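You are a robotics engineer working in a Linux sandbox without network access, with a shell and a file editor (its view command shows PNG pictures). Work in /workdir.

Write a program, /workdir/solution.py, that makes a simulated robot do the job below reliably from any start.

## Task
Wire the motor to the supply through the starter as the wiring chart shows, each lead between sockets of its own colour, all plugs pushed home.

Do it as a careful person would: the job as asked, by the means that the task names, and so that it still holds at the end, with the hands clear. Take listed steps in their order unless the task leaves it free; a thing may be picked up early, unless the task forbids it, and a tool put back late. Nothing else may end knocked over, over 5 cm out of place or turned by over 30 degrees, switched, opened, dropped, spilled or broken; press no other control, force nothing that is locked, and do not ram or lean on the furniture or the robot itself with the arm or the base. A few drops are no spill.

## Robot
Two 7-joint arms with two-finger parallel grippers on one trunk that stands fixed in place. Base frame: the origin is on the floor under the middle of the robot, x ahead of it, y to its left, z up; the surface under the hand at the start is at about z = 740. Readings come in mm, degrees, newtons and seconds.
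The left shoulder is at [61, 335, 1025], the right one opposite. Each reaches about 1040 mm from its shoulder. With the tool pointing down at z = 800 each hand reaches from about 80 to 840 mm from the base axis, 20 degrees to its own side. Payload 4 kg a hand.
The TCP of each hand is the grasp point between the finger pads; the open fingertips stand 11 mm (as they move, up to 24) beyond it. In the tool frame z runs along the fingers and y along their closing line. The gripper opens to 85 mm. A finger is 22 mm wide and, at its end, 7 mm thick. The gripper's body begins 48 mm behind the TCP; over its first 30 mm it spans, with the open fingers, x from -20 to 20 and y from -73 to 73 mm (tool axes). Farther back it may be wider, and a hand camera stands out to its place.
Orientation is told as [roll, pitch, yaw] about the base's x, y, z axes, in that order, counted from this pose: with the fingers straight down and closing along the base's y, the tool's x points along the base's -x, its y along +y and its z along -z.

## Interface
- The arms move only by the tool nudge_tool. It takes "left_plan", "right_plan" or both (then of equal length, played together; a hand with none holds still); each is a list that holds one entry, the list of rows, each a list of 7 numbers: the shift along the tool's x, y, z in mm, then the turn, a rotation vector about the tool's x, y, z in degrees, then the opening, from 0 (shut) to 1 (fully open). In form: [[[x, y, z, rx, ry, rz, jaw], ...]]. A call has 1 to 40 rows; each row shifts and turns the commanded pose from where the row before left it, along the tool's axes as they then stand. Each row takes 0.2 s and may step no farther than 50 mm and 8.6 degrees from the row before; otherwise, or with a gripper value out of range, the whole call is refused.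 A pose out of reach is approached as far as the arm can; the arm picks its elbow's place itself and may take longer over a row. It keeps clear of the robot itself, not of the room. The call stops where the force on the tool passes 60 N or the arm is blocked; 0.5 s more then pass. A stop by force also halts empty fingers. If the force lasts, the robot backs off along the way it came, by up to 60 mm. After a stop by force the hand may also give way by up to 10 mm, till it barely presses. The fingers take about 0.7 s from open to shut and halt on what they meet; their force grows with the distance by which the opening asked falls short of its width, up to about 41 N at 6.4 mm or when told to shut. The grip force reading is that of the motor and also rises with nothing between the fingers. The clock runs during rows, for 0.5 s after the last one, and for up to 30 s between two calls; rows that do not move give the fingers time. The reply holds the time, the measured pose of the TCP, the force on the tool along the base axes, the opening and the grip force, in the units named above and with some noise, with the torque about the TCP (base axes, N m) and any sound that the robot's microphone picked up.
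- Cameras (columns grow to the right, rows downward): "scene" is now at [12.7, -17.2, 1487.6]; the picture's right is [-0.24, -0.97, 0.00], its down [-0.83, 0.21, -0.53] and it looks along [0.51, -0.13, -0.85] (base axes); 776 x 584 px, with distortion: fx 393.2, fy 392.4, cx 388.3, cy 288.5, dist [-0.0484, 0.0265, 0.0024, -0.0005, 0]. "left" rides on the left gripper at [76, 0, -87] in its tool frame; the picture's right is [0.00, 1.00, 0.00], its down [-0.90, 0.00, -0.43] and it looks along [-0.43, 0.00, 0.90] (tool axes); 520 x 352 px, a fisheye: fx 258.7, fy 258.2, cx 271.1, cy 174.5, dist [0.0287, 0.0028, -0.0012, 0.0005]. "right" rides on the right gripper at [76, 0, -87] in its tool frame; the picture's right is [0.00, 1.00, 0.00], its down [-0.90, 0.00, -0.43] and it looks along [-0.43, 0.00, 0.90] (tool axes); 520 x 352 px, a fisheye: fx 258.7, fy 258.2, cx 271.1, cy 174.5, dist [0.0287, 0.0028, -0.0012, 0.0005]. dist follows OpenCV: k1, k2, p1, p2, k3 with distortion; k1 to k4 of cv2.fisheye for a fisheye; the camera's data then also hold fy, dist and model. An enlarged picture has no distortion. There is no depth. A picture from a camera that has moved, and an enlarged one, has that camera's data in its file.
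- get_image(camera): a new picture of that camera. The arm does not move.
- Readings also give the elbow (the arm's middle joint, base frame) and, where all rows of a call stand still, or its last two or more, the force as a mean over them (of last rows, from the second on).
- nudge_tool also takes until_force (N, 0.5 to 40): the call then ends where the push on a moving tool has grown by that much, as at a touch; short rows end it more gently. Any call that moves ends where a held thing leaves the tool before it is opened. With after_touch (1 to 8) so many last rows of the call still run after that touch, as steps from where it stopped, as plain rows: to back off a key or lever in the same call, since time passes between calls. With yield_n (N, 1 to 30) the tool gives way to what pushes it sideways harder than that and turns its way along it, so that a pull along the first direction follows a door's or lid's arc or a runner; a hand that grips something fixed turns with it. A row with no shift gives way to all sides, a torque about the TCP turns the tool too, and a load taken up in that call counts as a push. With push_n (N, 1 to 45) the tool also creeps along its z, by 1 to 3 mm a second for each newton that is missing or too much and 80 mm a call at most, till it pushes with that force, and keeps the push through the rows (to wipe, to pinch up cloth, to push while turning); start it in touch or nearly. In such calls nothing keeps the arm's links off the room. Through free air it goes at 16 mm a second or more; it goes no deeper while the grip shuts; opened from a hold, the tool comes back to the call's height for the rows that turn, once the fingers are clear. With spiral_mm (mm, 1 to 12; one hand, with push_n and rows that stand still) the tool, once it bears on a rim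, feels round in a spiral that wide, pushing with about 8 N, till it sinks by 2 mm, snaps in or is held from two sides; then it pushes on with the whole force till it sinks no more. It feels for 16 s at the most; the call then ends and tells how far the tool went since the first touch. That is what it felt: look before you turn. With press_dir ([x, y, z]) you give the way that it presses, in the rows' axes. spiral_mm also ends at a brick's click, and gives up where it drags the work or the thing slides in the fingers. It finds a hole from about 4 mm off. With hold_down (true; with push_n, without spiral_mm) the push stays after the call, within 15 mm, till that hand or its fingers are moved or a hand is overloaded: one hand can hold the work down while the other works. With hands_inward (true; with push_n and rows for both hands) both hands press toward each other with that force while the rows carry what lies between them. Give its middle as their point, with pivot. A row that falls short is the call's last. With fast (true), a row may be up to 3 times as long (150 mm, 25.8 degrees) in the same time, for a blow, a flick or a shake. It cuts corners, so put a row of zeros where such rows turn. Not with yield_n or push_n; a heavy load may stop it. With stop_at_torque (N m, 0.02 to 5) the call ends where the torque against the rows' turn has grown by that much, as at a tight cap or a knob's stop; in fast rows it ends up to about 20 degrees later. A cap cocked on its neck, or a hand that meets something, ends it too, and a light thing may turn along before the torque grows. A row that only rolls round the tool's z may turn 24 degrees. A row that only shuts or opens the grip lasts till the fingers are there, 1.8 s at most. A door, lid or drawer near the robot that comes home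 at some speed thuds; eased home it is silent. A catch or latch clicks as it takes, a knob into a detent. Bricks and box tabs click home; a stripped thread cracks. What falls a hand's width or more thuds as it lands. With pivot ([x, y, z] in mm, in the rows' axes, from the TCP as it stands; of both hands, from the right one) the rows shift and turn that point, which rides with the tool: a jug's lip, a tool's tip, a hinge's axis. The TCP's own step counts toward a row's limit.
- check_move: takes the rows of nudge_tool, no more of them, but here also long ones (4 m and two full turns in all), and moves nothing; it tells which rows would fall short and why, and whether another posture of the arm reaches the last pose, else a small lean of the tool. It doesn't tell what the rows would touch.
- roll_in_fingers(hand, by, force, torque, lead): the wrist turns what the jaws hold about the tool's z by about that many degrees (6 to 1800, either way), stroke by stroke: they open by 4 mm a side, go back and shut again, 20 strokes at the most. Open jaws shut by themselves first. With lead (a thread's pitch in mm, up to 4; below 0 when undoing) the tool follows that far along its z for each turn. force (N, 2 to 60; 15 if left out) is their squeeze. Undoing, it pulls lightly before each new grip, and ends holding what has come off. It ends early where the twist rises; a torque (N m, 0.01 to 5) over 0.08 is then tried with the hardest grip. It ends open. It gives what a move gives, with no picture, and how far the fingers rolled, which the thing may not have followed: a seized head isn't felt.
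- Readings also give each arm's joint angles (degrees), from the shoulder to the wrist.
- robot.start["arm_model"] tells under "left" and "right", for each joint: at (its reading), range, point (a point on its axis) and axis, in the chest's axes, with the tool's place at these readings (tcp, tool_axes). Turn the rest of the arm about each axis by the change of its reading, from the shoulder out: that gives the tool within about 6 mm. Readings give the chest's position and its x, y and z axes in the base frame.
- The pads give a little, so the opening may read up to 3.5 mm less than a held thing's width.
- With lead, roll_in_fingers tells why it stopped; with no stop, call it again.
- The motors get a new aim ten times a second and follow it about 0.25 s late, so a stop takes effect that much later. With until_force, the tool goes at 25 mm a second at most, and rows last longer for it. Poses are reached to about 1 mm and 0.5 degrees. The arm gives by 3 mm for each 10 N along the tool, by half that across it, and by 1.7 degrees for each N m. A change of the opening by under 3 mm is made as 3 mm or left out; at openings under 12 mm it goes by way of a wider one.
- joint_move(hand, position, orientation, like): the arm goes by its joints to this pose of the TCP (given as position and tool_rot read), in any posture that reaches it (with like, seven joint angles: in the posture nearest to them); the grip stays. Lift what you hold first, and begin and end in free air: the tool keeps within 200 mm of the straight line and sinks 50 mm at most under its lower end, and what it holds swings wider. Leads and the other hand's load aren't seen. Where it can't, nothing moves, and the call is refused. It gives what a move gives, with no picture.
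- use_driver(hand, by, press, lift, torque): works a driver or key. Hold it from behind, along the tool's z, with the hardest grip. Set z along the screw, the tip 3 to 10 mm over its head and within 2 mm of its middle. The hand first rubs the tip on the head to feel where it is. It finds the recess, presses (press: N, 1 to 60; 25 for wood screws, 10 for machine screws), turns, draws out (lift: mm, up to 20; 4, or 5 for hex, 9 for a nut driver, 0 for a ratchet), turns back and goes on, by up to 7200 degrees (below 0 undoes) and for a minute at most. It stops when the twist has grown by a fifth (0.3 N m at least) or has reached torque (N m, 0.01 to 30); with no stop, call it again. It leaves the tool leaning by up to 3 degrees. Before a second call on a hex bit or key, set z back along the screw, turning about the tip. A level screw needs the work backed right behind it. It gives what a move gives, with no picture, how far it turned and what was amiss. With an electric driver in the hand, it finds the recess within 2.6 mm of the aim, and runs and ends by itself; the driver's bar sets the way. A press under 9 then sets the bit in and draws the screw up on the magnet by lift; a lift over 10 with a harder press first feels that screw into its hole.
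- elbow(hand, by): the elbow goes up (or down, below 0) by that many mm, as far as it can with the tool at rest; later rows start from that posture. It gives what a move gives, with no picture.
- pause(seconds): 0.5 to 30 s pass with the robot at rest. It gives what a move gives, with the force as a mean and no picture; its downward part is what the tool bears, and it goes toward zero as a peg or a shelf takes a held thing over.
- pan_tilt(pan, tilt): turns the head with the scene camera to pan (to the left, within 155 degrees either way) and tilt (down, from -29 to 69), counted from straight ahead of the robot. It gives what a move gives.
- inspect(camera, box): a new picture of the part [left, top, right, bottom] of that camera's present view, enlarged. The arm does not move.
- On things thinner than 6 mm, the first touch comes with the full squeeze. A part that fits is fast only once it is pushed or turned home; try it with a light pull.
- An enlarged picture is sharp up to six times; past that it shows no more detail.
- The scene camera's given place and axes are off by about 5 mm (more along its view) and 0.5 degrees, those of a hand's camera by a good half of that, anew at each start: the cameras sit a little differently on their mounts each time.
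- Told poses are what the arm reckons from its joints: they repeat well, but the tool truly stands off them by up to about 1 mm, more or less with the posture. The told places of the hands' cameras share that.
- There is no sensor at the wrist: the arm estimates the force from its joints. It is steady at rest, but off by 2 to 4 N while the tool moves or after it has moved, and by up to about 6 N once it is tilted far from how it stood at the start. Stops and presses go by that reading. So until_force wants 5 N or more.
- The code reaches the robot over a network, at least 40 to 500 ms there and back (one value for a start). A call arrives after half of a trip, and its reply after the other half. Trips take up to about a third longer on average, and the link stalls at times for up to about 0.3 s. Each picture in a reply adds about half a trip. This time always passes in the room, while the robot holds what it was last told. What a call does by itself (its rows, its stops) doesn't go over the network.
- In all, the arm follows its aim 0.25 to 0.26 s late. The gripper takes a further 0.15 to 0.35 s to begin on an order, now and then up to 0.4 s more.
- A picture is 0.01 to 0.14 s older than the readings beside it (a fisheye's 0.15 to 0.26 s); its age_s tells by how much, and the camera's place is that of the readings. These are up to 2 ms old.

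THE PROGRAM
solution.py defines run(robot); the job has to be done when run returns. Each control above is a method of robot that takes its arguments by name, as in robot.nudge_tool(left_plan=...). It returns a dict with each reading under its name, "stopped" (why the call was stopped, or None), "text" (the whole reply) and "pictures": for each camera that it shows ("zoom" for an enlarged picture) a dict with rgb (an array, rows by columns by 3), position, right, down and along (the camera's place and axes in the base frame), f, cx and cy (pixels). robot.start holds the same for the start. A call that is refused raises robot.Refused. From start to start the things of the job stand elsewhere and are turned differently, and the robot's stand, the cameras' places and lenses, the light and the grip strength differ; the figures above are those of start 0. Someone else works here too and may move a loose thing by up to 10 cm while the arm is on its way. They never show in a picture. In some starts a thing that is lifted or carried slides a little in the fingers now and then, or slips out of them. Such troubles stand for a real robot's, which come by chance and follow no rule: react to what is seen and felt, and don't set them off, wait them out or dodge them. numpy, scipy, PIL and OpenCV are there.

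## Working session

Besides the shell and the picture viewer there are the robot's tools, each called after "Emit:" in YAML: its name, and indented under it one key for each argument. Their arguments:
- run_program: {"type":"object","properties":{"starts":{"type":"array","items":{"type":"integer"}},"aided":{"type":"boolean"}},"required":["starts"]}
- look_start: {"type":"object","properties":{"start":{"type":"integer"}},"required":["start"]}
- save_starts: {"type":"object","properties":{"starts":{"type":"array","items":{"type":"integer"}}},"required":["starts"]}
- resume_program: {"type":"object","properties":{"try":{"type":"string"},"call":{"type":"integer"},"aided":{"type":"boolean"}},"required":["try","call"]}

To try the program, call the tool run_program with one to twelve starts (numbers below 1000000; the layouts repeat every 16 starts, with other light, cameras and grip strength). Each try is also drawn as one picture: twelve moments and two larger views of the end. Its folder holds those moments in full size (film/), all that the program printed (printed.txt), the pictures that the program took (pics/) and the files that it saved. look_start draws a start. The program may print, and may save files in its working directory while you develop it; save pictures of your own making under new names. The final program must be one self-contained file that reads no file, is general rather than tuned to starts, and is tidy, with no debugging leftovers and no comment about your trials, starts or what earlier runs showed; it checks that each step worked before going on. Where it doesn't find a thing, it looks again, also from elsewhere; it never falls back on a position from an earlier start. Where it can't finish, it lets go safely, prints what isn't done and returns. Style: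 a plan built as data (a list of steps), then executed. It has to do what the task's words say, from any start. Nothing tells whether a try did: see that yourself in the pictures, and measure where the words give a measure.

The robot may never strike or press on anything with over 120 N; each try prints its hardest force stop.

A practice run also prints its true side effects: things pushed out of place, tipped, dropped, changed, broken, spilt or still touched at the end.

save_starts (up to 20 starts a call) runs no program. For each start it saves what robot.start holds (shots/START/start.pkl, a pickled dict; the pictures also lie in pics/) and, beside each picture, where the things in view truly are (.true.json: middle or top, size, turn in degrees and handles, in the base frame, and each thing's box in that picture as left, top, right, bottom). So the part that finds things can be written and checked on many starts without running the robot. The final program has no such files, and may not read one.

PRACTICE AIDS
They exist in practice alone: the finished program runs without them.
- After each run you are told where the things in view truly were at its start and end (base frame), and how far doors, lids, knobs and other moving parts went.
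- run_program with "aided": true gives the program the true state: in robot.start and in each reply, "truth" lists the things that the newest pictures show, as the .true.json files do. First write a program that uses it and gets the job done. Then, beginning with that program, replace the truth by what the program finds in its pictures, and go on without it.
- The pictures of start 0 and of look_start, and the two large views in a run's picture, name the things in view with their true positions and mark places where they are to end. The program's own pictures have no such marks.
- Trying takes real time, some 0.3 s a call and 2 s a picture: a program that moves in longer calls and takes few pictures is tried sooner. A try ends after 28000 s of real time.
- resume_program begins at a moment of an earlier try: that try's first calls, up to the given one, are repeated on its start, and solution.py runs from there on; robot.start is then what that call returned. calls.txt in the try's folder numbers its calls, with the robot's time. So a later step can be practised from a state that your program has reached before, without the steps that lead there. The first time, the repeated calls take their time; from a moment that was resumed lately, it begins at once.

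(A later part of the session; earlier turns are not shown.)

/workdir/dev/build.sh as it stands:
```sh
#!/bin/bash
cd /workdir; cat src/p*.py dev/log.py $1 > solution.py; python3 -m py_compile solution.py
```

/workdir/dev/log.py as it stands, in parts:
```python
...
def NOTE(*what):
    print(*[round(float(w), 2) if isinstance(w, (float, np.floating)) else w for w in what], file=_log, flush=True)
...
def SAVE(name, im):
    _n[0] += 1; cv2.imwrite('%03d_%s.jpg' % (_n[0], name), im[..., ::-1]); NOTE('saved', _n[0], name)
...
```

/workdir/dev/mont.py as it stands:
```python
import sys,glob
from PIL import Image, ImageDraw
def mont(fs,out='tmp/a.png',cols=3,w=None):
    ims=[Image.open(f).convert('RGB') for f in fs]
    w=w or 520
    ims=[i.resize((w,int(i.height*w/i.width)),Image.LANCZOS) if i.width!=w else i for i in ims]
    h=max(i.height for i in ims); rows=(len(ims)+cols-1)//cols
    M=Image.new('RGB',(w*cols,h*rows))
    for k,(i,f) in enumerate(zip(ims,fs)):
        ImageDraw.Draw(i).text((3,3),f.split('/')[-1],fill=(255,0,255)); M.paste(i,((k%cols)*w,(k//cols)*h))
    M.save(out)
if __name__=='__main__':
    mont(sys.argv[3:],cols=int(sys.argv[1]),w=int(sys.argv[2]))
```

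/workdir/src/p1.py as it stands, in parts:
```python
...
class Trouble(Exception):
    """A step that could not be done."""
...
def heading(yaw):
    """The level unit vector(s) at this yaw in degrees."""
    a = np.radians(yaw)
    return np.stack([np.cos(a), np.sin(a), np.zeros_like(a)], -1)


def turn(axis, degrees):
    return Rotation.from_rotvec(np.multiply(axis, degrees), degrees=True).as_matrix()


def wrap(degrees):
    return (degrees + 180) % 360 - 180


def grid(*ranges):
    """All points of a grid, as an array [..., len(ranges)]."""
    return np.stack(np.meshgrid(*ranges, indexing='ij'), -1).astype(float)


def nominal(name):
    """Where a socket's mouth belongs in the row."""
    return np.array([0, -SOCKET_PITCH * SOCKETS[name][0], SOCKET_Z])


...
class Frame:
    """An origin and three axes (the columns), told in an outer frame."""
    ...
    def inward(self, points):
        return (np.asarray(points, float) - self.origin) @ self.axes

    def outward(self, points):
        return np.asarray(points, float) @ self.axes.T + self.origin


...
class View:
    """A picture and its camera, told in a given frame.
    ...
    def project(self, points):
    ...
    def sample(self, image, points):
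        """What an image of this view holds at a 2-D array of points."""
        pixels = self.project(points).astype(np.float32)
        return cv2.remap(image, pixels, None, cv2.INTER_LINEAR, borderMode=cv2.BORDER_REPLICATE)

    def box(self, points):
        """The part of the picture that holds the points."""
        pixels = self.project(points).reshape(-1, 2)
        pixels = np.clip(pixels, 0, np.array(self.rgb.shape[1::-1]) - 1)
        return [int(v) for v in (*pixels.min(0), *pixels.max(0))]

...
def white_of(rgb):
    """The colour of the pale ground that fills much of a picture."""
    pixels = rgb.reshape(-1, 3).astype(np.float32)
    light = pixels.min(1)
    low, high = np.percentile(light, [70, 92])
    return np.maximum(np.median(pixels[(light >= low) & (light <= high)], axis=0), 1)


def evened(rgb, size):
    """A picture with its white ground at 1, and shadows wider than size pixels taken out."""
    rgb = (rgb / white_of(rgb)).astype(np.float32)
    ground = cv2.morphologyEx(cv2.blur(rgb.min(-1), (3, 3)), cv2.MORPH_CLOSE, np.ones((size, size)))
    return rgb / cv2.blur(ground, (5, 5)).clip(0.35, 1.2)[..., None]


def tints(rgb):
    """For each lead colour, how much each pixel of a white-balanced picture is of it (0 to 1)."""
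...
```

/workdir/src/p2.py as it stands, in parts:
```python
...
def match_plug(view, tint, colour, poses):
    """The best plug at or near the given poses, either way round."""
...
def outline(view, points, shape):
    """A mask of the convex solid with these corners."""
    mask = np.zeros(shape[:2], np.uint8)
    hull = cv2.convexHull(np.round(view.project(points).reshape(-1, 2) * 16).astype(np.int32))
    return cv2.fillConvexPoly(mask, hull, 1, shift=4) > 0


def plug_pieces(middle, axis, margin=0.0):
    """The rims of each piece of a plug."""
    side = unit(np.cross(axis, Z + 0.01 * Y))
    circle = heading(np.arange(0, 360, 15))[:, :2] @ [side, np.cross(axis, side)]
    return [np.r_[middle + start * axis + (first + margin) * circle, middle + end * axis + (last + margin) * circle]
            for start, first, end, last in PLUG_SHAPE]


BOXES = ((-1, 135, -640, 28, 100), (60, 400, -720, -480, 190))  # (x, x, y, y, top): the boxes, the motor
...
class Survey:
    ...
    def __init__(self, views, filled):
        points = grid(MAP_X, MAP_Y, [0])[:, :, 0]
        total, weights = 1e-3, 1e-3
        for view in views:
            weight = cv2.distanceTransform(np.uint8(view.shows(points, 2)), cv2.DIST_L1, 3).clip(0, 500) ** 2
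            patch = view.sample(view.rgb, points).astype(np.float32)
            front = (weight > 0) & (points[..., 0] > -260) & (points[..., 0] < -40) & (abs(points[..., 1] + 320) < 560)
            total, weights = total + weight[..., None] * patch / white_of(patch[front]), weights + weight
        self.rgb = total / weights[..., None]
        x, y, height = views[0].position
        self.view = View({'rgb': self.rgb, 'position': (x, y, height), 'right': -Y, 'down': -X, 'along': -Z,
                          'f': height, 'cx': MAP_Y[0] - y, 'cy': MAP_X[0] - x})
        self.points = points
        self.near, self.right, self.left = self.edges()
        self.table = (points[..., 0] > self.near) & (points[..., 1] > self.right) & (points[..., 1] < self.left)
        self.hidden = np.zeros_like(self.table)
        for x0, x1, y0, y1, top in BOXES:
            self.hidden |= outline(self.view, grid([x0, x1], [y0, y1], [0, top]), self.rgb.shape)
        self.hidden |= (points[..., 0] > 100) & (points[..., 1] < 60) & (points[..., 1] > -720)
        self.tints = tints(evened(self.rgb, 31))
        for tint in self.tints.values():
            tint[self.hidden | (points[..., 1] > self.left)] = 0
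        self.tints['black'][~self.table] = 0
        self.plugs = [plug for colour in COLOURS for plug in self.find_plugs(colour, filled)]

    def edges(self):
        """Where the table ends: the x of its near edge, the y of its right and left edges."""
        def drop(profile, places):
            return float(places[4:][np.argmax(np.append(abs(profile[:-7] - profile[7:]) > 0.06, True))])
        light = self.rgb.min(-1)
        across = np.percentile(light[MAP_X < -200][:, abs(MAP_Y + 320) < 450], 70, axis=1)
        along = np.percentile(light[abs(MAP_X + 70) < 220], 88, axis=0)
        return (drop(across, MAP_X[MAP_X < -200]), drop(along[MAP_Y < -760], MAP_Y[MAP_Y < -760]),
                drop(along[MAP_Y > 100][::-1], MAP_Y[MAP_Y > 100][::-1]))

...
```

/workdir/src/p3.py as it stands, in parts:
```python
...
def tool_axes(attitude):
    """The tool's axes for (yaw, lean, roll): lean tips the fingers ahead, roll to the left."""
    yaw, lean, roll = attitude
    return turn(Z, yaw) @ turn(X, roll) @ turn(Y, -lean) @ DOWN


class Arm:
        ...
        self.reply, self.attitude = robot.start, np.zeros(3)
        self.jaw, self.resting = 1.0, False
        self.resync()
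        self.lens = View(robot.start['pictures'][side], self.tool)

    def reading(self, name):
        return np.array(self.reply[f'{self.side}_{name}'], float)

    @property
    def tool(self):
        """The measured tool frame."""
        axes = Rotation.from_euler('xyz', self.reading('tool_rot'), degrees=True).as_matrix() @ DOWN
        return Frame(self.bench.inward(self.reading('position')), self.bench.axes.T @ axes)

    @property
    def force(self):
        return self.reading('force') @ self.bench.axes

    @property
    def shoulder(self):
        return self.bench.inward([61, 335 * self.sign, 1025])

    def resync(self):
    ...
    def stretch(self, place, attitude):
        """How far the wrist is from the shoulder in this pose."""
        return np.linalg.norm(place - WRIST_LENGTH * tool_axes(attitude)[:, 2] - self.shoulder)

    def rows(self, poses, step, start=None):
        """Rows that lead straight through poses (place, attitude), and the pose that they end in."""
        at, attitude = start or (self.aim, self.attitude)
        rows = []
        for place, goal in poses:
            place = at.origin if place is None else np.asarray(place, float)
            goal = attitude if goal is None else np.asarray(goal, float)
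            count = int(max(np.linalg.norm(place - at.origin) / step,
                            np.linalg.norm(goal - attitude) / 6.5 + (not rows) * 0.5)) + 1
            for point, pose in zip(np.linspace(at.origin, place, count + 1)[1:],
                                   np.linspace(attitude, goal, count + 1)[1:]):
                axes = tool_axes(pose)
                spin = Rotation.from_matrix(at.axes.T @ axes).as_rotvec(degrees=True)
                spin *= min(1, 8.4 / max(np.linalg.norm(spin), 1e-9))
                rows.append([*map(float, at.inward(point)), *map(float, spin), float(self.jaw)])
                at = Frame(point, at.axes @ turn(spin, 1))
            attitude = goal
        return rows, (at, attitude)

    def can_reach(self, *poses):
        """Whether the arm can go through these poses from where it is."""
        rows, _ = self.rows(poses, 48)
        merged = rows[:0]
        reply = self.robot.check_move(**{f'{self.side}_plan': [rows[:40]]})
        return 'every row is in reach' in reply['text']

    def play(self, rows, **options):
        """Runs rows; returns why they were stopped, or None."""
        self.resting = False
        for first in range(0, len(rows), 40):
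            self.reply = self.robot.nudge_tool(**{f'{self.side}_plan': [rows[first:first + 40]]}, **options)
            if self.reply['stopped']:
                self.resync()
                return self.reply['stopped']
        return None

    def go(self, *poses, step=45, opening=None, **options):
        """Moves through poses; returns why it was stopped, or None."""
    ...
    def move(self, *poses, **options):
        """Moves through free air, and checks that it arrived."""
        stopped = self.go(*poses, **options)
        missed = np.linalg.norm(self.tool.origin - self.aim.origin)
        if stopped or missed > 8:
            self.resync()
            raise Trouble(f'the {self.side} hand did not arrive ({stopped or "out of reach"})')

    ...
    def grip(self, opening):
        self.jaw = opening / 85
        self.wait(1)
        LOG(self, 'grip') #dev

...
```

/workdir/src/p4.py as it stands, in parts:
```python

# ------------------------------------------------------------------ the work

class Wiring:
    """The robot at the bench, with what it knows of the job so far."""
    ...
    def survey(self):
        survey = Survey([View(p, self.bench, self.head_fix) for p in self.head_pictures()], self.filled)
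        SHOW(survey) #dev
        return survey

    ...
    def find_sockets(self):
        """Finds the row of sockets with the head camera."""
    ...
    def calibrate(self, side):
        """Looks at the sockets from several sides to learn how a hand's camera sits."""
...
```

```bash
cd /workdir; python3 - <<'E'
s=open('src/p2.py').read()
s=s.replace("self.points = points\n","self.points, self.seen = points, weights > 0.5\n").replace("light = self.rgb.min(-1)\n","light = self.rgb.min(-1) * self.seen\n")
s+='''
    def covered(self, plug, solid):
        """How much of the footprint (along, along, across, across) beside a plug holds other things, in mm2."""
        own = np.zeros(self.table.shape, bool)
        for piece in plug_pieces(plug.middle, heading(plug.yaw), 2):
            own |= outline(self.view, piece, own.shape)
        return self.taken & ~own


def fit_held(view, tint, ignore, middle, axis):
    """The middle and axis of a plug between the fingers, and its mismatch; all in the tool frame."""
    up = np.cross(axis, Y)
    spread = np.array([6, 1.5, 1.2, 5, 1])
    valid = np.float32(~ignore)

    def placed(x):
        along, across, height, pitch, yaw = x * spread
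        return middle + along * axis + across * Y + height * up, turn(up, yaw) @ turn(Y, pitch) @ axis

    def drawn(x):
        image = np.zeros(tint.shape, np.uint8)
        for piece in plug_pieces(*placed(x)):
            hull = cv2.convexHull(np.round(view.project(piece) * 16).astype(np.int32))
            cv2.fillConvexPoly(image, hull, 255, shift=4)
        return np.float32(image) / 255

    def misfit(x):
        return float((drawn(x) * gain).sum()) + 12 * np.log1p(x ** 2).sum()

    gain = valid * (1 - 2 * tint)
    starts = grid([-1.5, -0.7, 0, 0.7, 1.5], [0], [0], [-4, -2, -1, 0, 1, 2, 4], [0]).reshape(-1, 5)
    x = min(starts, key=misfit)
    for size in (0.5, 0.2):
        x = minimize(misfit, x, method='Nelder-Mead', options={
            'initial_simplex': np.r_[[x], x + size * np.eye(5)], 'xatol': 0.01, 'fatol': 0.5, 'maxfev': 400}).x
    image = drawn(x)
    NOTE('held', x * spread) #dev
    DRAWN(view.rgb, image, ignore) #dev
    return *placed(x), float((image * valid * (1 - tint)).sum() / max((image * valid).sum(), 1))
'''
s=s[:s.index("    def covered(")]+'''    def others(self, plug):
        """A map of all that lies on the table but this plug."""
        taken = sum(self.tints.values()) > 0.5
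        for piece in plug_pieces(plug.middle, heading(plug.yaw), 2):
            taken &= ~outline(self.view, piece, taken.shape)
        return np.float32(taken)


'''+s[s.index("def fit_held("):]
open('src/p2.py','w').write(s)

s=open('src/p3.py').read()
i=s.index("    def can_reach("); j=s.index("    def play(")
s=s[:i]+'''    def can_reach(self, *poses):
        """Whether the arm can go through these poses from where it is."""
        rows, _ = self.rows(poses, 150, 25)
        reply = self.robot.check_move(**{f'{self.side}_plan': [rows]})
        NOTE('  check', self.side, reply['text'][:200]) #dev
        return 'every row is in reach' in reply['text']

    def eased(self, place, yaw, lean):
        """The attitude nearest to this lean, with no roll, in which the arm is at ease at a place."""
        options = [(yaw, lean + more, roll) for more in range(-15, 61, 5) for roll in range(-40, 41, 10)]
        return min(options, key=lambda a: abs(a[1] - lean) + 1.5 * abs(a[2])
                   + 3 * max(0, abs(self.stretch(place, a) - 490) - 190))

'''+s[j:]
s=s.replace("def rows(self, poses, step, start=None):","def rows(self, poses, step, swing=6.5):").replace("at, attitude = start or (self.aim, self.attitude)","at, attitude = self.aim, self.attitude")
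s=s.replace("np.linalg.norm(goal - attitude) / 6.5 + (not rows) * 0.5)","np.linalg.norm(goal - attitude) / swing + (not rows) * 0.3)").replace("min(1, 8.4 / max","min(1, 1.3 * swing / max")
open('src/p3.py','w').write(s)

s=open('src/p4.py').read()
s=s.replace('''# ------------------------------------------------------------------ the work
''','''# ------------------------------------------------------------------ grasps

FINGER_REACH, HOVER = 23.0, 90.0
GRIPPER = np.array([(i * x, j * y, z) for i in (-1, 1) for j in (-1, 0, 1) for x, y, z in (
    (11, 22, 23), (12, 27, 0), (14, 42, -20), (20, 64, -42), (20, 66, -75), (42, 62, -100))], float)


def grasp_pose(point, yaw, lean):
    """The pose in which the fingertips brush the table on both sides of a point."""
    attitude = np.array([yaw, lean, 0.0])
    fingers = tool_axes(attitude)[:, 2]
    height = FINGER_REACH * np.cos(np.radians(lean)) + 11 * abs(np.sin(np.radians(lean)))
    return point + fingers * (height - point[2]) / fingers[2], attitude


def clearance(pose, filled):
    """How far the gripper in this pose stays, level, from the boxes and the plugs that are in."""
    points = pose[0] + GRIPPER @ tool_axes(pose[1]).T
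    solids = [*BOXES, *[(-62, 0, nominal(name)[1] - 8, nominal(name)[1] + 8, 53) for name in filled]]
    gaps = [np.hypot(np.maximum(abs(points[:, 0] - (x0 + x1) / 2) - (x1 - x0) / 2, 0),
                     np.maximum(abs(points[:, 1] - (y0 + y1) / 2) - (y1 - y0) / 2, 0))[points[:, 2] < top + 8]
            for x0, x1, y0, y1, top in solids]
    return np.concatenate(gaps).min()


@dataclass
class Grasp:
    """A way to take a plug: where along it, how far turned from it, and with what lean."""
    arm: Arm
    plug: Plug
    along: float
    twist: float
    lean: float
    cost: float = 0.0

    @property
    def opening(self):
        return 25 + 0.45 * abs(self.twist)

    @property
    def pose(self):
        yaw = wrap(self.plug.yaw + self.twist - 75 * self.arm.sign) + 75 * self.arm.sign
        return grasp_pose(self.plug.at(self.along), yaw, self.lean)

    @property
    def approach(self):
        place, attitude = self.pose
        return [(place + 200 * Z, attitude), (place + HOVER * Z, attitude)]


def grasps(survey, plug, arms, filled):
    """The ways to take a plug that keep clear of the boxes, with what speaks against each as its cost."""
    others, found = survey.others(plug), []
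    for along, twist in grid([-11, -17, -4], [0, -14, 14, -28, 28]).reshape(-1, 2):
        half = 12.5 + 0.225 * abs(twist)
        across = np.arange(-half - 10, half + 10)
        footprint = plug.at(along) - 4 * Z + grid(range(-14, 15), across, [0])[:, :, 0] @ turn(Z, plug.yaw + twist).T
        crowd = survey.view.sample(others, footprint).sum()
        for arm in arms:
            for lean in (15, 5, 25, -5):
                grasp = Grasp(arm, plug, along, twist, lean)
                pose = grasp.pose
                room, strain = clearance(pose, filled), abs(arm.stretch(*pose) - 495)
                if room > 2 and strain < 230:
                    grasp.cost = (crowd / 10 + abs(along + 11) / 4 + abs(twist) / 3 + abs(lean - 14) / 5
                                  + 2 * max(0, 8 - room) + max(0, strain - 190) / 4
                                  + max(0, abs(pose[1][0] - 60 * arm.sign) - 90) / 5)
                    found.append(grasp)
    return found


# ------------------------------------------------------------------ the work
''')
s+='''
    # -------------------------------------------------------------- taking and laying

    def choose(self, options):
        """The cheapest grasp that its arm can do."""
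        tried = set()
        for grasp in sorted(options, key=lambda g: g.cost):
            kind = (grasp.arm.side, id(grasp.plug), grasp.lean)
            if kind not in tried:
                tried.add(kind)
                if grasp.arm.can_reach(*grasp.approach, grasp.pose):
                    return grasp
        raise Trouble('no plug lies so that it can be taken')

    def pick(self, grasp):
        """Takes a plug up from the table."""
        arm, plug = grasp.arm, grasp.plug
        NOTE('pick', arm.side, plug, grasp.along, grasp.twist, grasp.lean, grasp.cost) #dev
        arm.move(*grasp.approach, opening=grasp.opening)
        view = View(arm.picture(plug.middle + grid([-55, 55], [-55, 55], [0])), self.bench, arm.fix)
        tint = tints(evened(view.rgb, 91))[plug.colour]
        nearby = grid(range(-10, 11), range(-10, 11), range(-12, 13, 4)).reshape(-1, 3)
        grasp.plug = match_plug(view, tint, plug.colour, nearby + [*plug.middle[:2], plug.yaw])
        NOTE('  seen', grasp.plug.middle - plug.middle, wrap(grasp.plug.yaw - plug.yaw), grasp.plug.likeness) #dev
        if grasp.plug.likeness < 0.65 or abs(wrap(grasp.plug.yaw - plug.yaw)) > 30:
            raise Trouble(f'the {plug.colour} plug is not where it was seen')
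        place, attitude = grasp.pose
        attitude[0] = arm.attitude[0] + wrap(attitude[0] - arm.attitude[0])
        arm.move((place + 30 * Z, attitude), (place + 18 * Z, attitude))
        arm.go((place, attitude), step=5, until_force=14)
        if arm.tool.origin[2] > place[2] + 5:
            raise Trouble('something lies under the fingers')
        arm.grip(0)
        if not arm.holding:
            raise Trouble(f'the {plug.colour} plug was missed')
        arm.held = arm.tool.inward(grasp.plug.at(grasp.along) - grasp.along * heading(attitude[0])) * [1, 0, 1], \\
            turn(Y, grasp.lean) @ -X
        arm.move((place + 50 * Z, attitude), step=20)

    def look_at_held(self, arm, colour):
        """Measures how the plug sits in the fingers; returns the view and the mismatch."""
        middle, axis = arm.held
        picture = arm.picture(arm.tool.outward(middle + grid([-52, 48], [-20, 20], [-6])))
        view = View(picture, Frame(self.bench.outward(arm.tool.origin), self.bench.axes @ arm.tool.axes), arm.fix)
        tint = tints(view.rgb / white_of(view.rgb))[colour]
        ignore = np.zeros(tint.shape, bool)
        for sign in (-1, 1):
            ignore |= outline(view, grid([-13, 13], [5.5 * sign, 45 * sign], [-50, 25]), tint.shape)
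        middle, axis, mismatch = fit_held(view, tint, ignore, middle, axis)
        _pickle.dump((picture, arm.tool.origin, arm.tool.axes, self.bench.origin, self.bench.axes, arm.fix, arm.held, colour), open('held%03d.pkl' % _n[0], 'wb')) #dev
        arm.held = middle, axis
        return picture, mismatch
'''
open('src/p4.py','w').write(s)
s=open('src/p3.py').read()
s=s.replace('''    @property
    def shoulder(self):''','''    @property
    def holding(self):
        """Whether the fingers are shut on a plug's body."""
        return 11.5 < self.reading('width') < 15.5 and self.jaw == 0

    @property
    def shoulder(self):''')
open('src/p3.py','w').write(s)
E
cat >> dev/log.py <<'E'
def DRAWN(rgb, image, ignore):
    im = rgb.copy(); im[ignore] = im[ignore] * .6 + 60
    cs, _ = cv2.findContours(np.uint8(image > .5), cv2.RETR_LIST, cv2.CHAIN_APPROX_NONE)
    cv2.drawContours(im, cs, -1, (255, 0, 255), 1); SAVE('held', im)
def SNAP(w, name='snap', truth=None):
    v = View(w.overview, w.bench, w.head_fix)
    r = w.robot.inspect(camera='scene', box=v.box(grid([-345, 100], [330, -930], [0, 120])))
    SAVE(name, r['pictures']['zoom']['rgb'])
def TRUTH(w, colour):
    r = w.robot.get_image(camera='scene')
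    return [(w.bench.inward(t['centre']), t['yaw'] + 90, t.get('tilt')) for t in r.get('truth') or [] if t['name'] == colour + ' plug']
E
cat > dev/e1.py <<'E'
def run(robot):
    w=Wiring(robot); w.find_sockets(); w.calibrate('left'); w.calibrate('right')
    _pickle.dump((w.bench.origin,w.bench.axes,w.head_fix,w.overview,{s:a.fix for s,a in w.arms.items()}),open('state.pkl','wb'))
    NOTE('CALIBRATED')
    for colour,side,which,pitch,goal in (('blue','left',1,0,(0,220)),('black','right',-1,30,(-20,-850)),('yellow','left',-1,45,(0,130)),('red','right',1,45,(-20,-760))):
        sv=w.survey(); arm=w.arms[side]
        ps=sorted([p for p in sv.plugs if p.colour==colour],key=lambda p:-p.middle[1])[:2]
        try:
            g=w.choose(grasps(sv,ps[0 if which>0 else 1],[arm],w.filled)); w.pick(g)
            _,m=w.look_at_held(arm,colour); NOTE('mismatch',m)
            p=arm.aim.origin; top=np.array([-60,p[1],430.])
            arm.move((top,(0,g.lean+pitch,0)),step=30)
            for k in range(3): NOTE('hang',pitch,[(c-arm.tool.origin,y,t) for c,y,t in TRUTH(w,colour)])
            x,y=goal
            arm.move(([x+70,y,430],(20*arm.sign,g.lean+pitch,0)),step=30)
            for k in range(3): NOTE('hang',pitch,[(c-arm.tool.origin,y_,t) for c,y_,t in TRUTH(w,colour)])
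            SNAP(w)
            arm.move(([x+70,y,360],None),([x-70,y,260],(0,g.lean+pitch/2,0)),step=25); SNAP(w)
            arm.move(([x-70,y+25*which,130],(0,g.lean,0)),step=25); SNAP(w)
            pl,at=grasp_pose(np.array([x,y+40*which,7.]),0,g.lean)
            arm.move((pl+40*Z,at),(pl+2*Z,at),step=25)
            arm.grip(25); arm.move((pl+120*Z,at))
        except Trouble as e:
            NOTE('TROUBLE',e); arm.grip(25); arm.go((arm.tool.origin+100*Z,None))
    w.survey()
E
dev/build.sh dev/e1.py
```

```text
(no output)
```

Emit:
run_program:
  starts: [0,14]
  aided: true

```text
start 0: the program ran to its end; ended at 208 s after 160 calls; force stops 0; side effects: none; picture: runs/016_start0/film.png
truly, at the start (base frame, mm): yellow lead middle [395.0, -134.0, 743.0]; yellow plug middle [502.0, -87.0, 747.0], turned -77.0 degrees; yellow plug middle [512.0, -132.0, 747.0], turned -77.0 degrees; green lead middle [513.0, 175.0, 743.0]; green plug middle [596.0, 255.0, 747.0], turned -54.0 degrees; green plug middle [623.0, 218.0, 747.0], turned -54.0 degrees; red lead middle [352.0, -344.0, 743.0]; red plug middle [459.0, -297.0, 747.0], turned -77.0 degrees; red plug middle [469.0, -342.0, 747.0], turned -77.0 degrees; blue lead middle [371.0, 44.0, 743.0]; blue plug middle [477.0, 94.0, 747.0], turned -76.0 degrees; blue plug middle [487.0, 50.0, 747.0], turned -76.0 degrees; black lead middle [280.0, -471.0, 743.0]; black plug middle [397.0, -470.0, 747.0], turned -100.0 degrees; black plug middle [388.0, -515.0, 747.0], turned -100.0 degrees; yellow lead middle [411.0, -430.0, 743.0]
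truly, at the end (base frame, mm): yellow lead middle [471.0, 260.0, 746.0]; yellow plug middle [569.0, 208.0, 753.0], turned -128.0 degrees; yellow plug middle [577.0, 239.0, 760.0], turned -89.0 degrees; green lead middle [513.0, 175.0, 743.0]; green plug middle [598.0, 253.0, 747.0], turned -55.0 degrees; green plug middle [623.0, 218.0, 747.0], turned -54.0 degrees; red lead middle [352.0, -344.0, 743.0]; red plug middle [459.0, -297.0, 747.0], turned -77.0 degrees; red plug middle [469.0, -342.0, 747.0], turned -77.0 degrees; blue lead middle [452.0, 387.0, 744.0]; blue plug middle [572.0, 413.0, 747.0], turned -91.0 degrees; blue plug middle [559.0, 354.0, 747.0], turned -86.0 degrees; black lead middle [423.0, -718.0, 743.0]; black plug middle [532.0, -663.0, 747.0], turned -76.0 degrees; black plug middle [537.0, -727.0, 747.0], turned -76.0 degrees; yellow lead middle [411.0, -430.0, 743.0]

start 14: the program ran to its end; ended at 208 s after 151 calls; force stops 0; side effects: none; picture: runs/016_start14/film.png
truly, at the start (base frame, mm): yellow lead middle [564.0, -144.0, 744.0]; yellow plug middle [676.0, -104.0, 747.0], turned -80.0 degrees; yellow plug middle [680.0, -149.0, 747.0], turned -80.0 degrees; green lead middle [538.0, 206.0, 743.0]; green plug middle [648.0, 246.0, 747.0], turned -81.0 degrees; green plug middle [655.0, 200.0, 747.0], turned -81.0 degrees; red lead middle [571.0, -296.0, 743.0]; red plug middle [689.0, -273.0, 747.0], turned -88.0 degrees; red plug middle [683.0, -319.0, 747.0], turned -89.0 degrees; blue lead middle [512.0, 74.0, 743.0]; blue plug middle [621.0, 112.0, 747.0], turned -83.0 degrees; blue plug middle [629.0, 67.0, 747.0], turned -82.0 degrees; black lead middle [551.0, -523.0, 743.0];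 black plug middle [665.0, -500.0, 747.0], turned -90.0 degrees; black plug middle [666.0, -546.0, 747.0], turned -90.0 degrees; yellow lead middle [497.0, -327.0, 745.0]
truly, at the end (base frame, mm): yellow lead middle [607.0, 260.0, 754.0]; yellow plug middle [713.0, 276.0, 749.0], turned -100.0 degrees; yellow plug middle [726.0, 242.0, 748.0], turned -89.0 degrees; green lead middle [538.0, 207.0, 743.0]; green plug middle [648.0, 247.0, 747.0], turned -81.0 degrees; green plug middle [655.0, 200.0, 747.0], turned -81.0 degrees; red lead middle [571.0, -296.0, 743.0]; red plug middle [688.0, -273.0, 747.0], turned -87.0 degrees; red plug middle [683.0, -319.0, 747.0], turned -89.0 degrees; blue lead middle [623.0, 375.0, 744.0]; blue plug middle [676.0, 270.0, 747.0], turned -169.0 degrees; blue plug middle [616.0, 257.0, 750.0], turned -170.0 degrees; black lead middle [580.0, -724.0, 743.0]; black plug middle [689.0, -672.0, 747.0], turned -77.0 degrees; black plug middle [693.0, -727.0, 747.0], turned -74.0 degrees; yellow lead middle [497.0, -327.0, 745.0]
```

```bash
cd /workdir; for s in 0 14; do grep -v "^  t\|saved" runs/016_start$s/log.txt | sed 's/array//g; s/np.float64//g' | cut -c1-230; done; ls runs/016_start0 | tr '\n' ' '
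```

```text
calib left [9, 5, 10, 9, 6] [564.3 151.3 740.2] 0.09 [ 1.9  0.1 -3.4 -0.1 -0.   0.1] [  1.2  -0.6 -12.6   0.1   0.5  -0.5]
calib right [11, 9, 12, 8, 10] [564.5 151.2 740. ] 0.0 [ 1.1 -0.8 -6.2 -0.4  0.6  0.2] [  0.8  -0.5 -12.6   0.1   0.5  -0.4]
CALIBRATED
survey -304.0 -922.0 298.0 red -95 -493 12 1.00; red -106 -448 12 1.00; red -65 -371 19 1.00; red -81 -328 19 1.00; yel -52 -283 12 1.00; yel -44 -624 -10 1.00; yel -36 -578 -9 1.00; yel -62 -238 12 1.00; gre -131 -163 -14 0.99; g
  check left every row is in reach
pick left Plug(colour='blue', middle=([-87.7, -57.2,   7. ]), yaw=(14.375875765616286), likeness=0.9999999999999998) -11.0 0.0 15 0.2
  seen [0.8 0.6 0. ] 0.08 1.0
held [-1.9 -0.2  0.3 -0.   0.1]
mismatch 0.04
hang 0 [(([ 14.9,  -0. , -20.2]), 0.0, 90), (([ -27.1,  -26. , -353.2]), 195.0, 12)]
hang 0 [(([ 14.9,  -0. , -20.2]), 0.0, 90), (([ -83.1,  -12. , -355.2]), 191.0, 2)]
hang 0 [(([ 14.9,  -0. , -20.2]), 0.0, 90), (([ -97.1,   15. , -353.2]), 186.0, 4)]
hang 0 [(([ 13.4,   5.1, -19.5]), 20.0, 90), (([ -67.6,   -9.9, -357.5]), 207.0, 3)]
hang 0 [(([ 13.4,   5.1, -19.5]), 20.0, 90), (([ -35.6,  -54.9, -354.5]), 214.0, 10)]
hang 0 [(([ 13.4,   5.1, -19.5]), 20.0, 90), (([ -91.6,  -17.9, -354.5]), 206.0, 3)]
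survey -304.0 -922.0 298.0 red -95 -493 12 1.00; red -106 -448 12 1.00; red -65 -371 19 1.00; red -81 -328 19 1.00; yel -52 -283 12 1.00; yel -44 -624 -10 1.00; yel -36 -578 -9 1.00; yel -62 -238 12 1.00; gre -132 -161 -21 0.99; g
  check right every row is in reach
pick right Plug(colour='black', middle=([-177.9, -665.4,    7. ]), yaw=(-10.413039099335151), likeness=0.9983044440159573) -11.0 0.0 5 1.8
  seen [ 2.5 -1.1  0. ] -0.3 1.0
held [-2.8 -0.1 -0.4 -3.1  0.2]
mismatch 0.05
hang 30 [(([ -44.9,    0.3, -374.6]), 175.0, 3), (([ 19.1,   0.3, -10.6]), 0.0, 120)]
hang 30 [(([ -57.9,   36.3, -371.6]), 172.0, 7), (([ 19.1,   0.3, -10.6]), 0.0, 120)]
hang 30 [(([ -42.9,  -19.7, -374.6]), 176.0, 5), (([ 19.1,  -0.7, -10.6]), 0.0, 120)]
hang 30 [(([ -59.2,   55.6, -370.3]), 154.0, 7), (([ 16.8,  -6.4, -10.3]), -19.0, 120)]
hang 30 [(([ -53.2,   28.6, -374.3]), 155.0, 2), (([ 16.8,  -6.4, -10.3]), -19.0, 120)]
hang 30 [(([ -22.2,  -14.4, -374.3]), 155.0, 10), (([ 16.8,  -6.4, -10.3]), -19.0, 120)]
TROUBLE the right hand did not arrive (out of reach)
survey -304.0 -922.0 298.0 red -95 -493 12 1.00; red -106 -448 12 1.00; red -65 -371 19 1.00; red -81 -328 19 1.00; yel -52 -283 12 1.00; yel -44 -624 -10 1.00; yel -36 -578 -9 1.00; yel -62 -238 12 1.00; gre -132 -161 -21 0.99; g
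  check left every row is in reach
pick left Plug(colour='yellow', middle=([ -52.5, -283.3,    7. ]), yaw=(12.813682229311866), likeness=0.9999999999999998) -11.0 0.0 15 0.2
  seen [0.4 0.4 0. ] 0.03 1.0
held [-1.9 -0.   0.3 -0.8  0. ]
mismatch 0.04
hang 45 [(([ -31.9,    4.5, -379.2]), 176.0, 2), (([24.1,  0.5, -2.2]), 0.0, 135)]
hang 45 [(([  -1.9,   42.5, -375.2]), 171.0, 11), (([24.1,  0.5, -3.2]), 0.0, 135)]
hang 45 [(([ -68.9,  -36.5, -374.2]), 180.0, 9), (([24.1,  0.5, -3.2]), 0.0, 135)]
hang 45 [(([ -40.3,  -44.3, -377.1]), 198.0, 5), (([22.7,  8.7, -3.1]), 20.0, 135)]
hang 45 [(([ -24.3,   32.7, -377.1]), 192.0, 10), (([22.7,  8.7, -3.1]), 20.0, 135)]
hang 45 [(([ -41.3,  -22.3, -379.1]), 196.0, 1), (([22.7,  8.7, -3.1]), 20.0, 135)]
TROUBLE the left hand did not arrive (out of reach)
survey -304.0 -922.0 298.0 red -95 -493 12 1.00; red -106 -448 12 1.00; red -65 -371 19 1.00; red -81 -328 19 1.00; yel -44 -624 -10 1.00; yel 9 57 -36 1.00; yel -36 -578 -9 1.00; yel 22 91 2 1.00; gre -132 -161 -21 0.99; gre -146
  check right every row is in reach
pick right Plug(colour='red', middle=([ -81.6, -328.2,    7. ]), yaw=(19.18114854951193), likeness=0.9999421877993477) -11.0 0.0 15 0.2
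  seen [1.  0.7 0. ] 0.17 1.0
held [-1.8 -0.2 -0.5 -1.9 -0.1]
mismatch 0.04
hang 45 [(([ -45.4, -115.7, -423.8]), 13.0, 90), (([ -35.4, -160.7, -423.8]), 13.0, 90)]
hang 45 [(([ -45.4, -115.7, -423.8]), 13.0, 90), (([ -35.4, -160.7, -423.8]), 13.0, 90)]
hang 45 [(([ -45.4, -115.7, -423.8]), 13.0, 90), (([ -35.4, -160.7, -423.8]), 13.0, 90)]
hang 45 [(([-155.2,  312. , -423.4]), 13.0, 90), (([-145.2,  267. , -423.4]), 13.0, 90)]
hang 45 [(([-155.2,  312. , -423.4]), 13.0, 90), (([-145.2,  267. , -423.4]), 13.0, 90)]
hang 45 [(([-155.2,  312. , -423.4]), 13.0, 90), (([-145.2,  267. , -423.4]), 13.0, 90)]
survey -304.0 -922.0 298.0 red -16 -748 5 1.00; red -95 -493 12 1.00; red -9 -720 -5 1.00; red -106 -448 12 1.00; yel -44 -624 -10 1.00; yel 9 57 -36 1.00; yel -36 -578 -9 1.00; yel 22 91 2 1.00; gre -132 -161 -21 0.99; gre -146 -
calib left [9, 5, 10, 9, 7] [716.2 151.4 740.2] -0.32 [ 3.3  1.4 -1.4 -0.   0.3  0.1] [-2.1 -0.7 -8.8  0.2  0.  -0.2]
calib right [11, 9, 12, 8, 11] [716.  151.2 740.1] -0.2 [ 2.2 -1.8 -2.4 -0.4  0.   0. ] [-1.1 -0.8 -8.4  0.2 -0.  -0.3]
CALIBRATED
survey -304.0 -922.0 297.0 red -32 -471 0 1.00; red -32 -425 1 0.96; red -108 -404 -26 1.00; red -87 -364 -26 1.00; yel -110 -519 -28 1.00; yel -129 -555 -31 1.00; yel -34 -300 9 1.00; yel -38 -255 9 1.00; gre -108 -155 8 0.99; gr
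  check left every row is in reach
pick left Plug(colour='blue', middle=([-93.6, -39.8,   7. ]), yaw=(6.92496586392366), likeness=0.9999593049287794) -11.0 0.0 15 0.2
  seen [0.5 0.6 0. ] -0.07 1.0
held [-1.8  0.  -0.8 -2.  -0.2]
mismatch 0.05
hang 0 [(([ 14.5,  -1. , -19.1]), 0.0, 90), (([ -25.4,  -39.1, -352.1]), 196.0, 13)]
hang 0 [(([ 14.5,  -1. , -19.1]), 0.0, 90), (([-112.6,   14.6, -349.1]), 186.0, 6)]
hang 0 [(([ 14.5,  -1. , -19.1]), 0.0, 90), (([ -52.5,   -9.2, -356.1]), 190.0, 6)]
TROUBLE the left hand did not arrive (out of reach)
survey -304.0 -922.0 297.0 red -32 -471 0 1.00; red -32 -425 1 0.96; red -108 -404 -26 1.00; red -87 -364 -26 1.00; yel -110 -519 -28 1.00; yel -129 -555 -31 1.00; yel -34 -300 9 1.00; yel -38 -255 9 1.00; gre -108 -155 8 0.99; gr
  check right every row is in reach
pick right Plug(colour='black', middle=([ -51.8, -695.8,    7. ]), yaw=(0.011183848507357652), likeness=0.9797053870434561) -11.0 0.0 15 0.2
  seen [ 2.9 -1.1  0. ] 0.37 1.0
held [-26.6   0.6  22.8 -94.5  -0.6]
mismatch 0.12
hang 30 [(([  10.1,   42.5, -367. ]), 168.0, 16), (([25.2,  0.6, -9. ]), 1.0, 120)]
hang 30 [(([ -83.7,  -15.8, -369. ]), 177.0, 6), (([25.2,  0.6, -9. ]), 1.0, 120)]
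hang 30 [(([ -38.8,    5.4, -374. ]), 175.0, 4), (([25.2,  0.6, -9. ]), 1.0, 120)]
hang 30 [(([ -50.9,   19.2, -373. ]), 154.0, 0), (([23.2, -8.5, -8. ]), -19.0, 120)]
hang 30 [(([ -68.9,   20.2, -371. ]), 157.0, 3), (([23.2, -8.5, -8. ]), -19.0, 120)]
hang 30 [(([  13.1,   22.4, -371. ]), 149.0, 13), (([23.2, -8.5, -8. ]), -19.0, 120)]
TROUBLE the right hand did not arrive (out of reach)
survey -304.0 -922.0 297.0 red -32 -471 0 1.00; red -32 -425 1 0.96; red -108 -404 -26 1.00; red -87 -364 -26 1.00; yel -110 -519 -28 1.00; yel -129 -555 -31 1.00; yel -34 -300 9 1.00; yel -38 -255 9 1.00; gre -108 -155 8 0.99; gr
  check left every row is in reach
pick left Plug(colour='yellow', middle=([ -34.3, -300.9,    7. ]), yaw=(9.64853133452408), likeness=0.9999999999999998) -11.0 0.0 25 4.48
  seen [-0.6  0.3  0. ] -0.03 1.0
held [-2.   0.1  0.2 -0.8  0. ]
mismatch 0.05
hang 45 [(([  -9.3,   45.4, -372.4]), 151.0, 10), (([27.9,  0.5, -1.4]), 5.0, 135)]
hang 45 [(([ -47.1,    2.2, -375.4]), 155.0, 2), (([27.9,  0.5, -1.4]), 5.0, 135)]
hang 45 [(([  -7. ,  -25.6, -376.4]), 155.0, 8), (([27.9,  0.5, -1.4]), 5.0, 135)]
hang 45 [(([ -53.6,  -30.5, -373.8]), 177.0, 5), (([26.3,  9.8, -1.8]), 25.0, 135)]
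hang 45 [(([ -13.8,   27.7, -375.8]), 172.0, 8), (([26.3,  9.8, -1.8]), 25.0, 135)]
hang 45 [(([ -17.6,  -20.4, -377.8]), 175.0, 4), (([26.3,  9.8, -1.8]), 25.0, 135)]
survey -304.0 -922.0 297.0 red -138 -378 -91 1.00; red -32 -471 0 1.00; red -32 -424 2 0.96; red -94 -385 -94 0.97; yel -110 -519 -28 1.00; yel -129 -555 -31 1.00; yel -1 125 -14 0.96; yel 11 90 -1 0.98; gre -60 48 8 0.99; gre -10
  check right every row is in reach
pick right Plug(colour='red', middle=([-138.9, -378.3,    7. ]), yaw=(-91.68980285173888), likeness=0.9999999999999998) -11.0 0.0 15 10.6
  seen [ 0.8 -1.4  0. ] 0.19 1.0
held [-2.6  0.3  0.3 -0.4 -0.1]
mismatch 0.06
hang 45 [(([  33. ,  -59.9, -423.6]), 3.0, 90), (([  28.2, -105.9, -423.6]), 1.0, 90)]
hang 45 [(([  33. ,  -59.9, -423.6]), 3.0, 90), (([  28.2, -105.9, -423.6]), 1.0, 90)]
hang 45 [(([  33. ,  -59.9, -423.6]), 3.0, 90), (([  28.2, -105.9, -423.6]), 1.0, 90)]
hang 45 [(([ -75.7,  336.7, -423.2]), 3.0, 90), (([ -80.6,  290.7, -423.2]), 1.0, 90)]
hang 45 [(([ -75.7,  336.7, -423.2]), 3.0, 90), (([ -80.6,  290.7, -423.2]), 1.0, 90)]
hang 45 [(([ -75.7,  336.7, -423.2]), 3.0, 90), (([ -80.6,  290.7, -423.2]), 1.0, 90)]
survey -304.0 -922.0 298.0 red -32 -471 0 1.00; red -32 -424 1 0.96; red -11 -721 2 1.00; red -18 -690 -10 1.00; yel -110 -519 -28 1.00; yel -129 -555 -31 1.00; yel -1 125 -14 0.96; yel 11 90 -1 0.98; gre -60 48 8 0.99; gre -108 -
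001_map.jpg 002_held.jpg 003_snap.jpg 004_snap.jpg 005_snap.jpg 006_map.jpg 007_held.jpg 008_snap.jpg 009_snap.jpg 010_map.jpg 011_held.jpg 012_snap.jpg 013_snap.jpg 014_snap.jpg 015_map.jpg 016_held.jpg 017_snap.jpg 018_snap.jpg 019_snap.jpg 020_map.jpg calls.txt film film.png held002.pkl held007.pkl held011.pkl held016.pkl log.txt pics printed.txt solution.py state.pkl 
```

```bash
cd /workdir; python3 dev/mont.py 4 390 runs/016_start*/*held.jpg; cp tmp/a.png tmp/b.png;  python3 dev/mont.py 3 520 runs/016_start0/*snap.jpg $(ls runs/016_start0/*map.jpg | tail -1) $(ls runs/016_start14/*map.jpg | tail -2)
```

```text
(no output)
```

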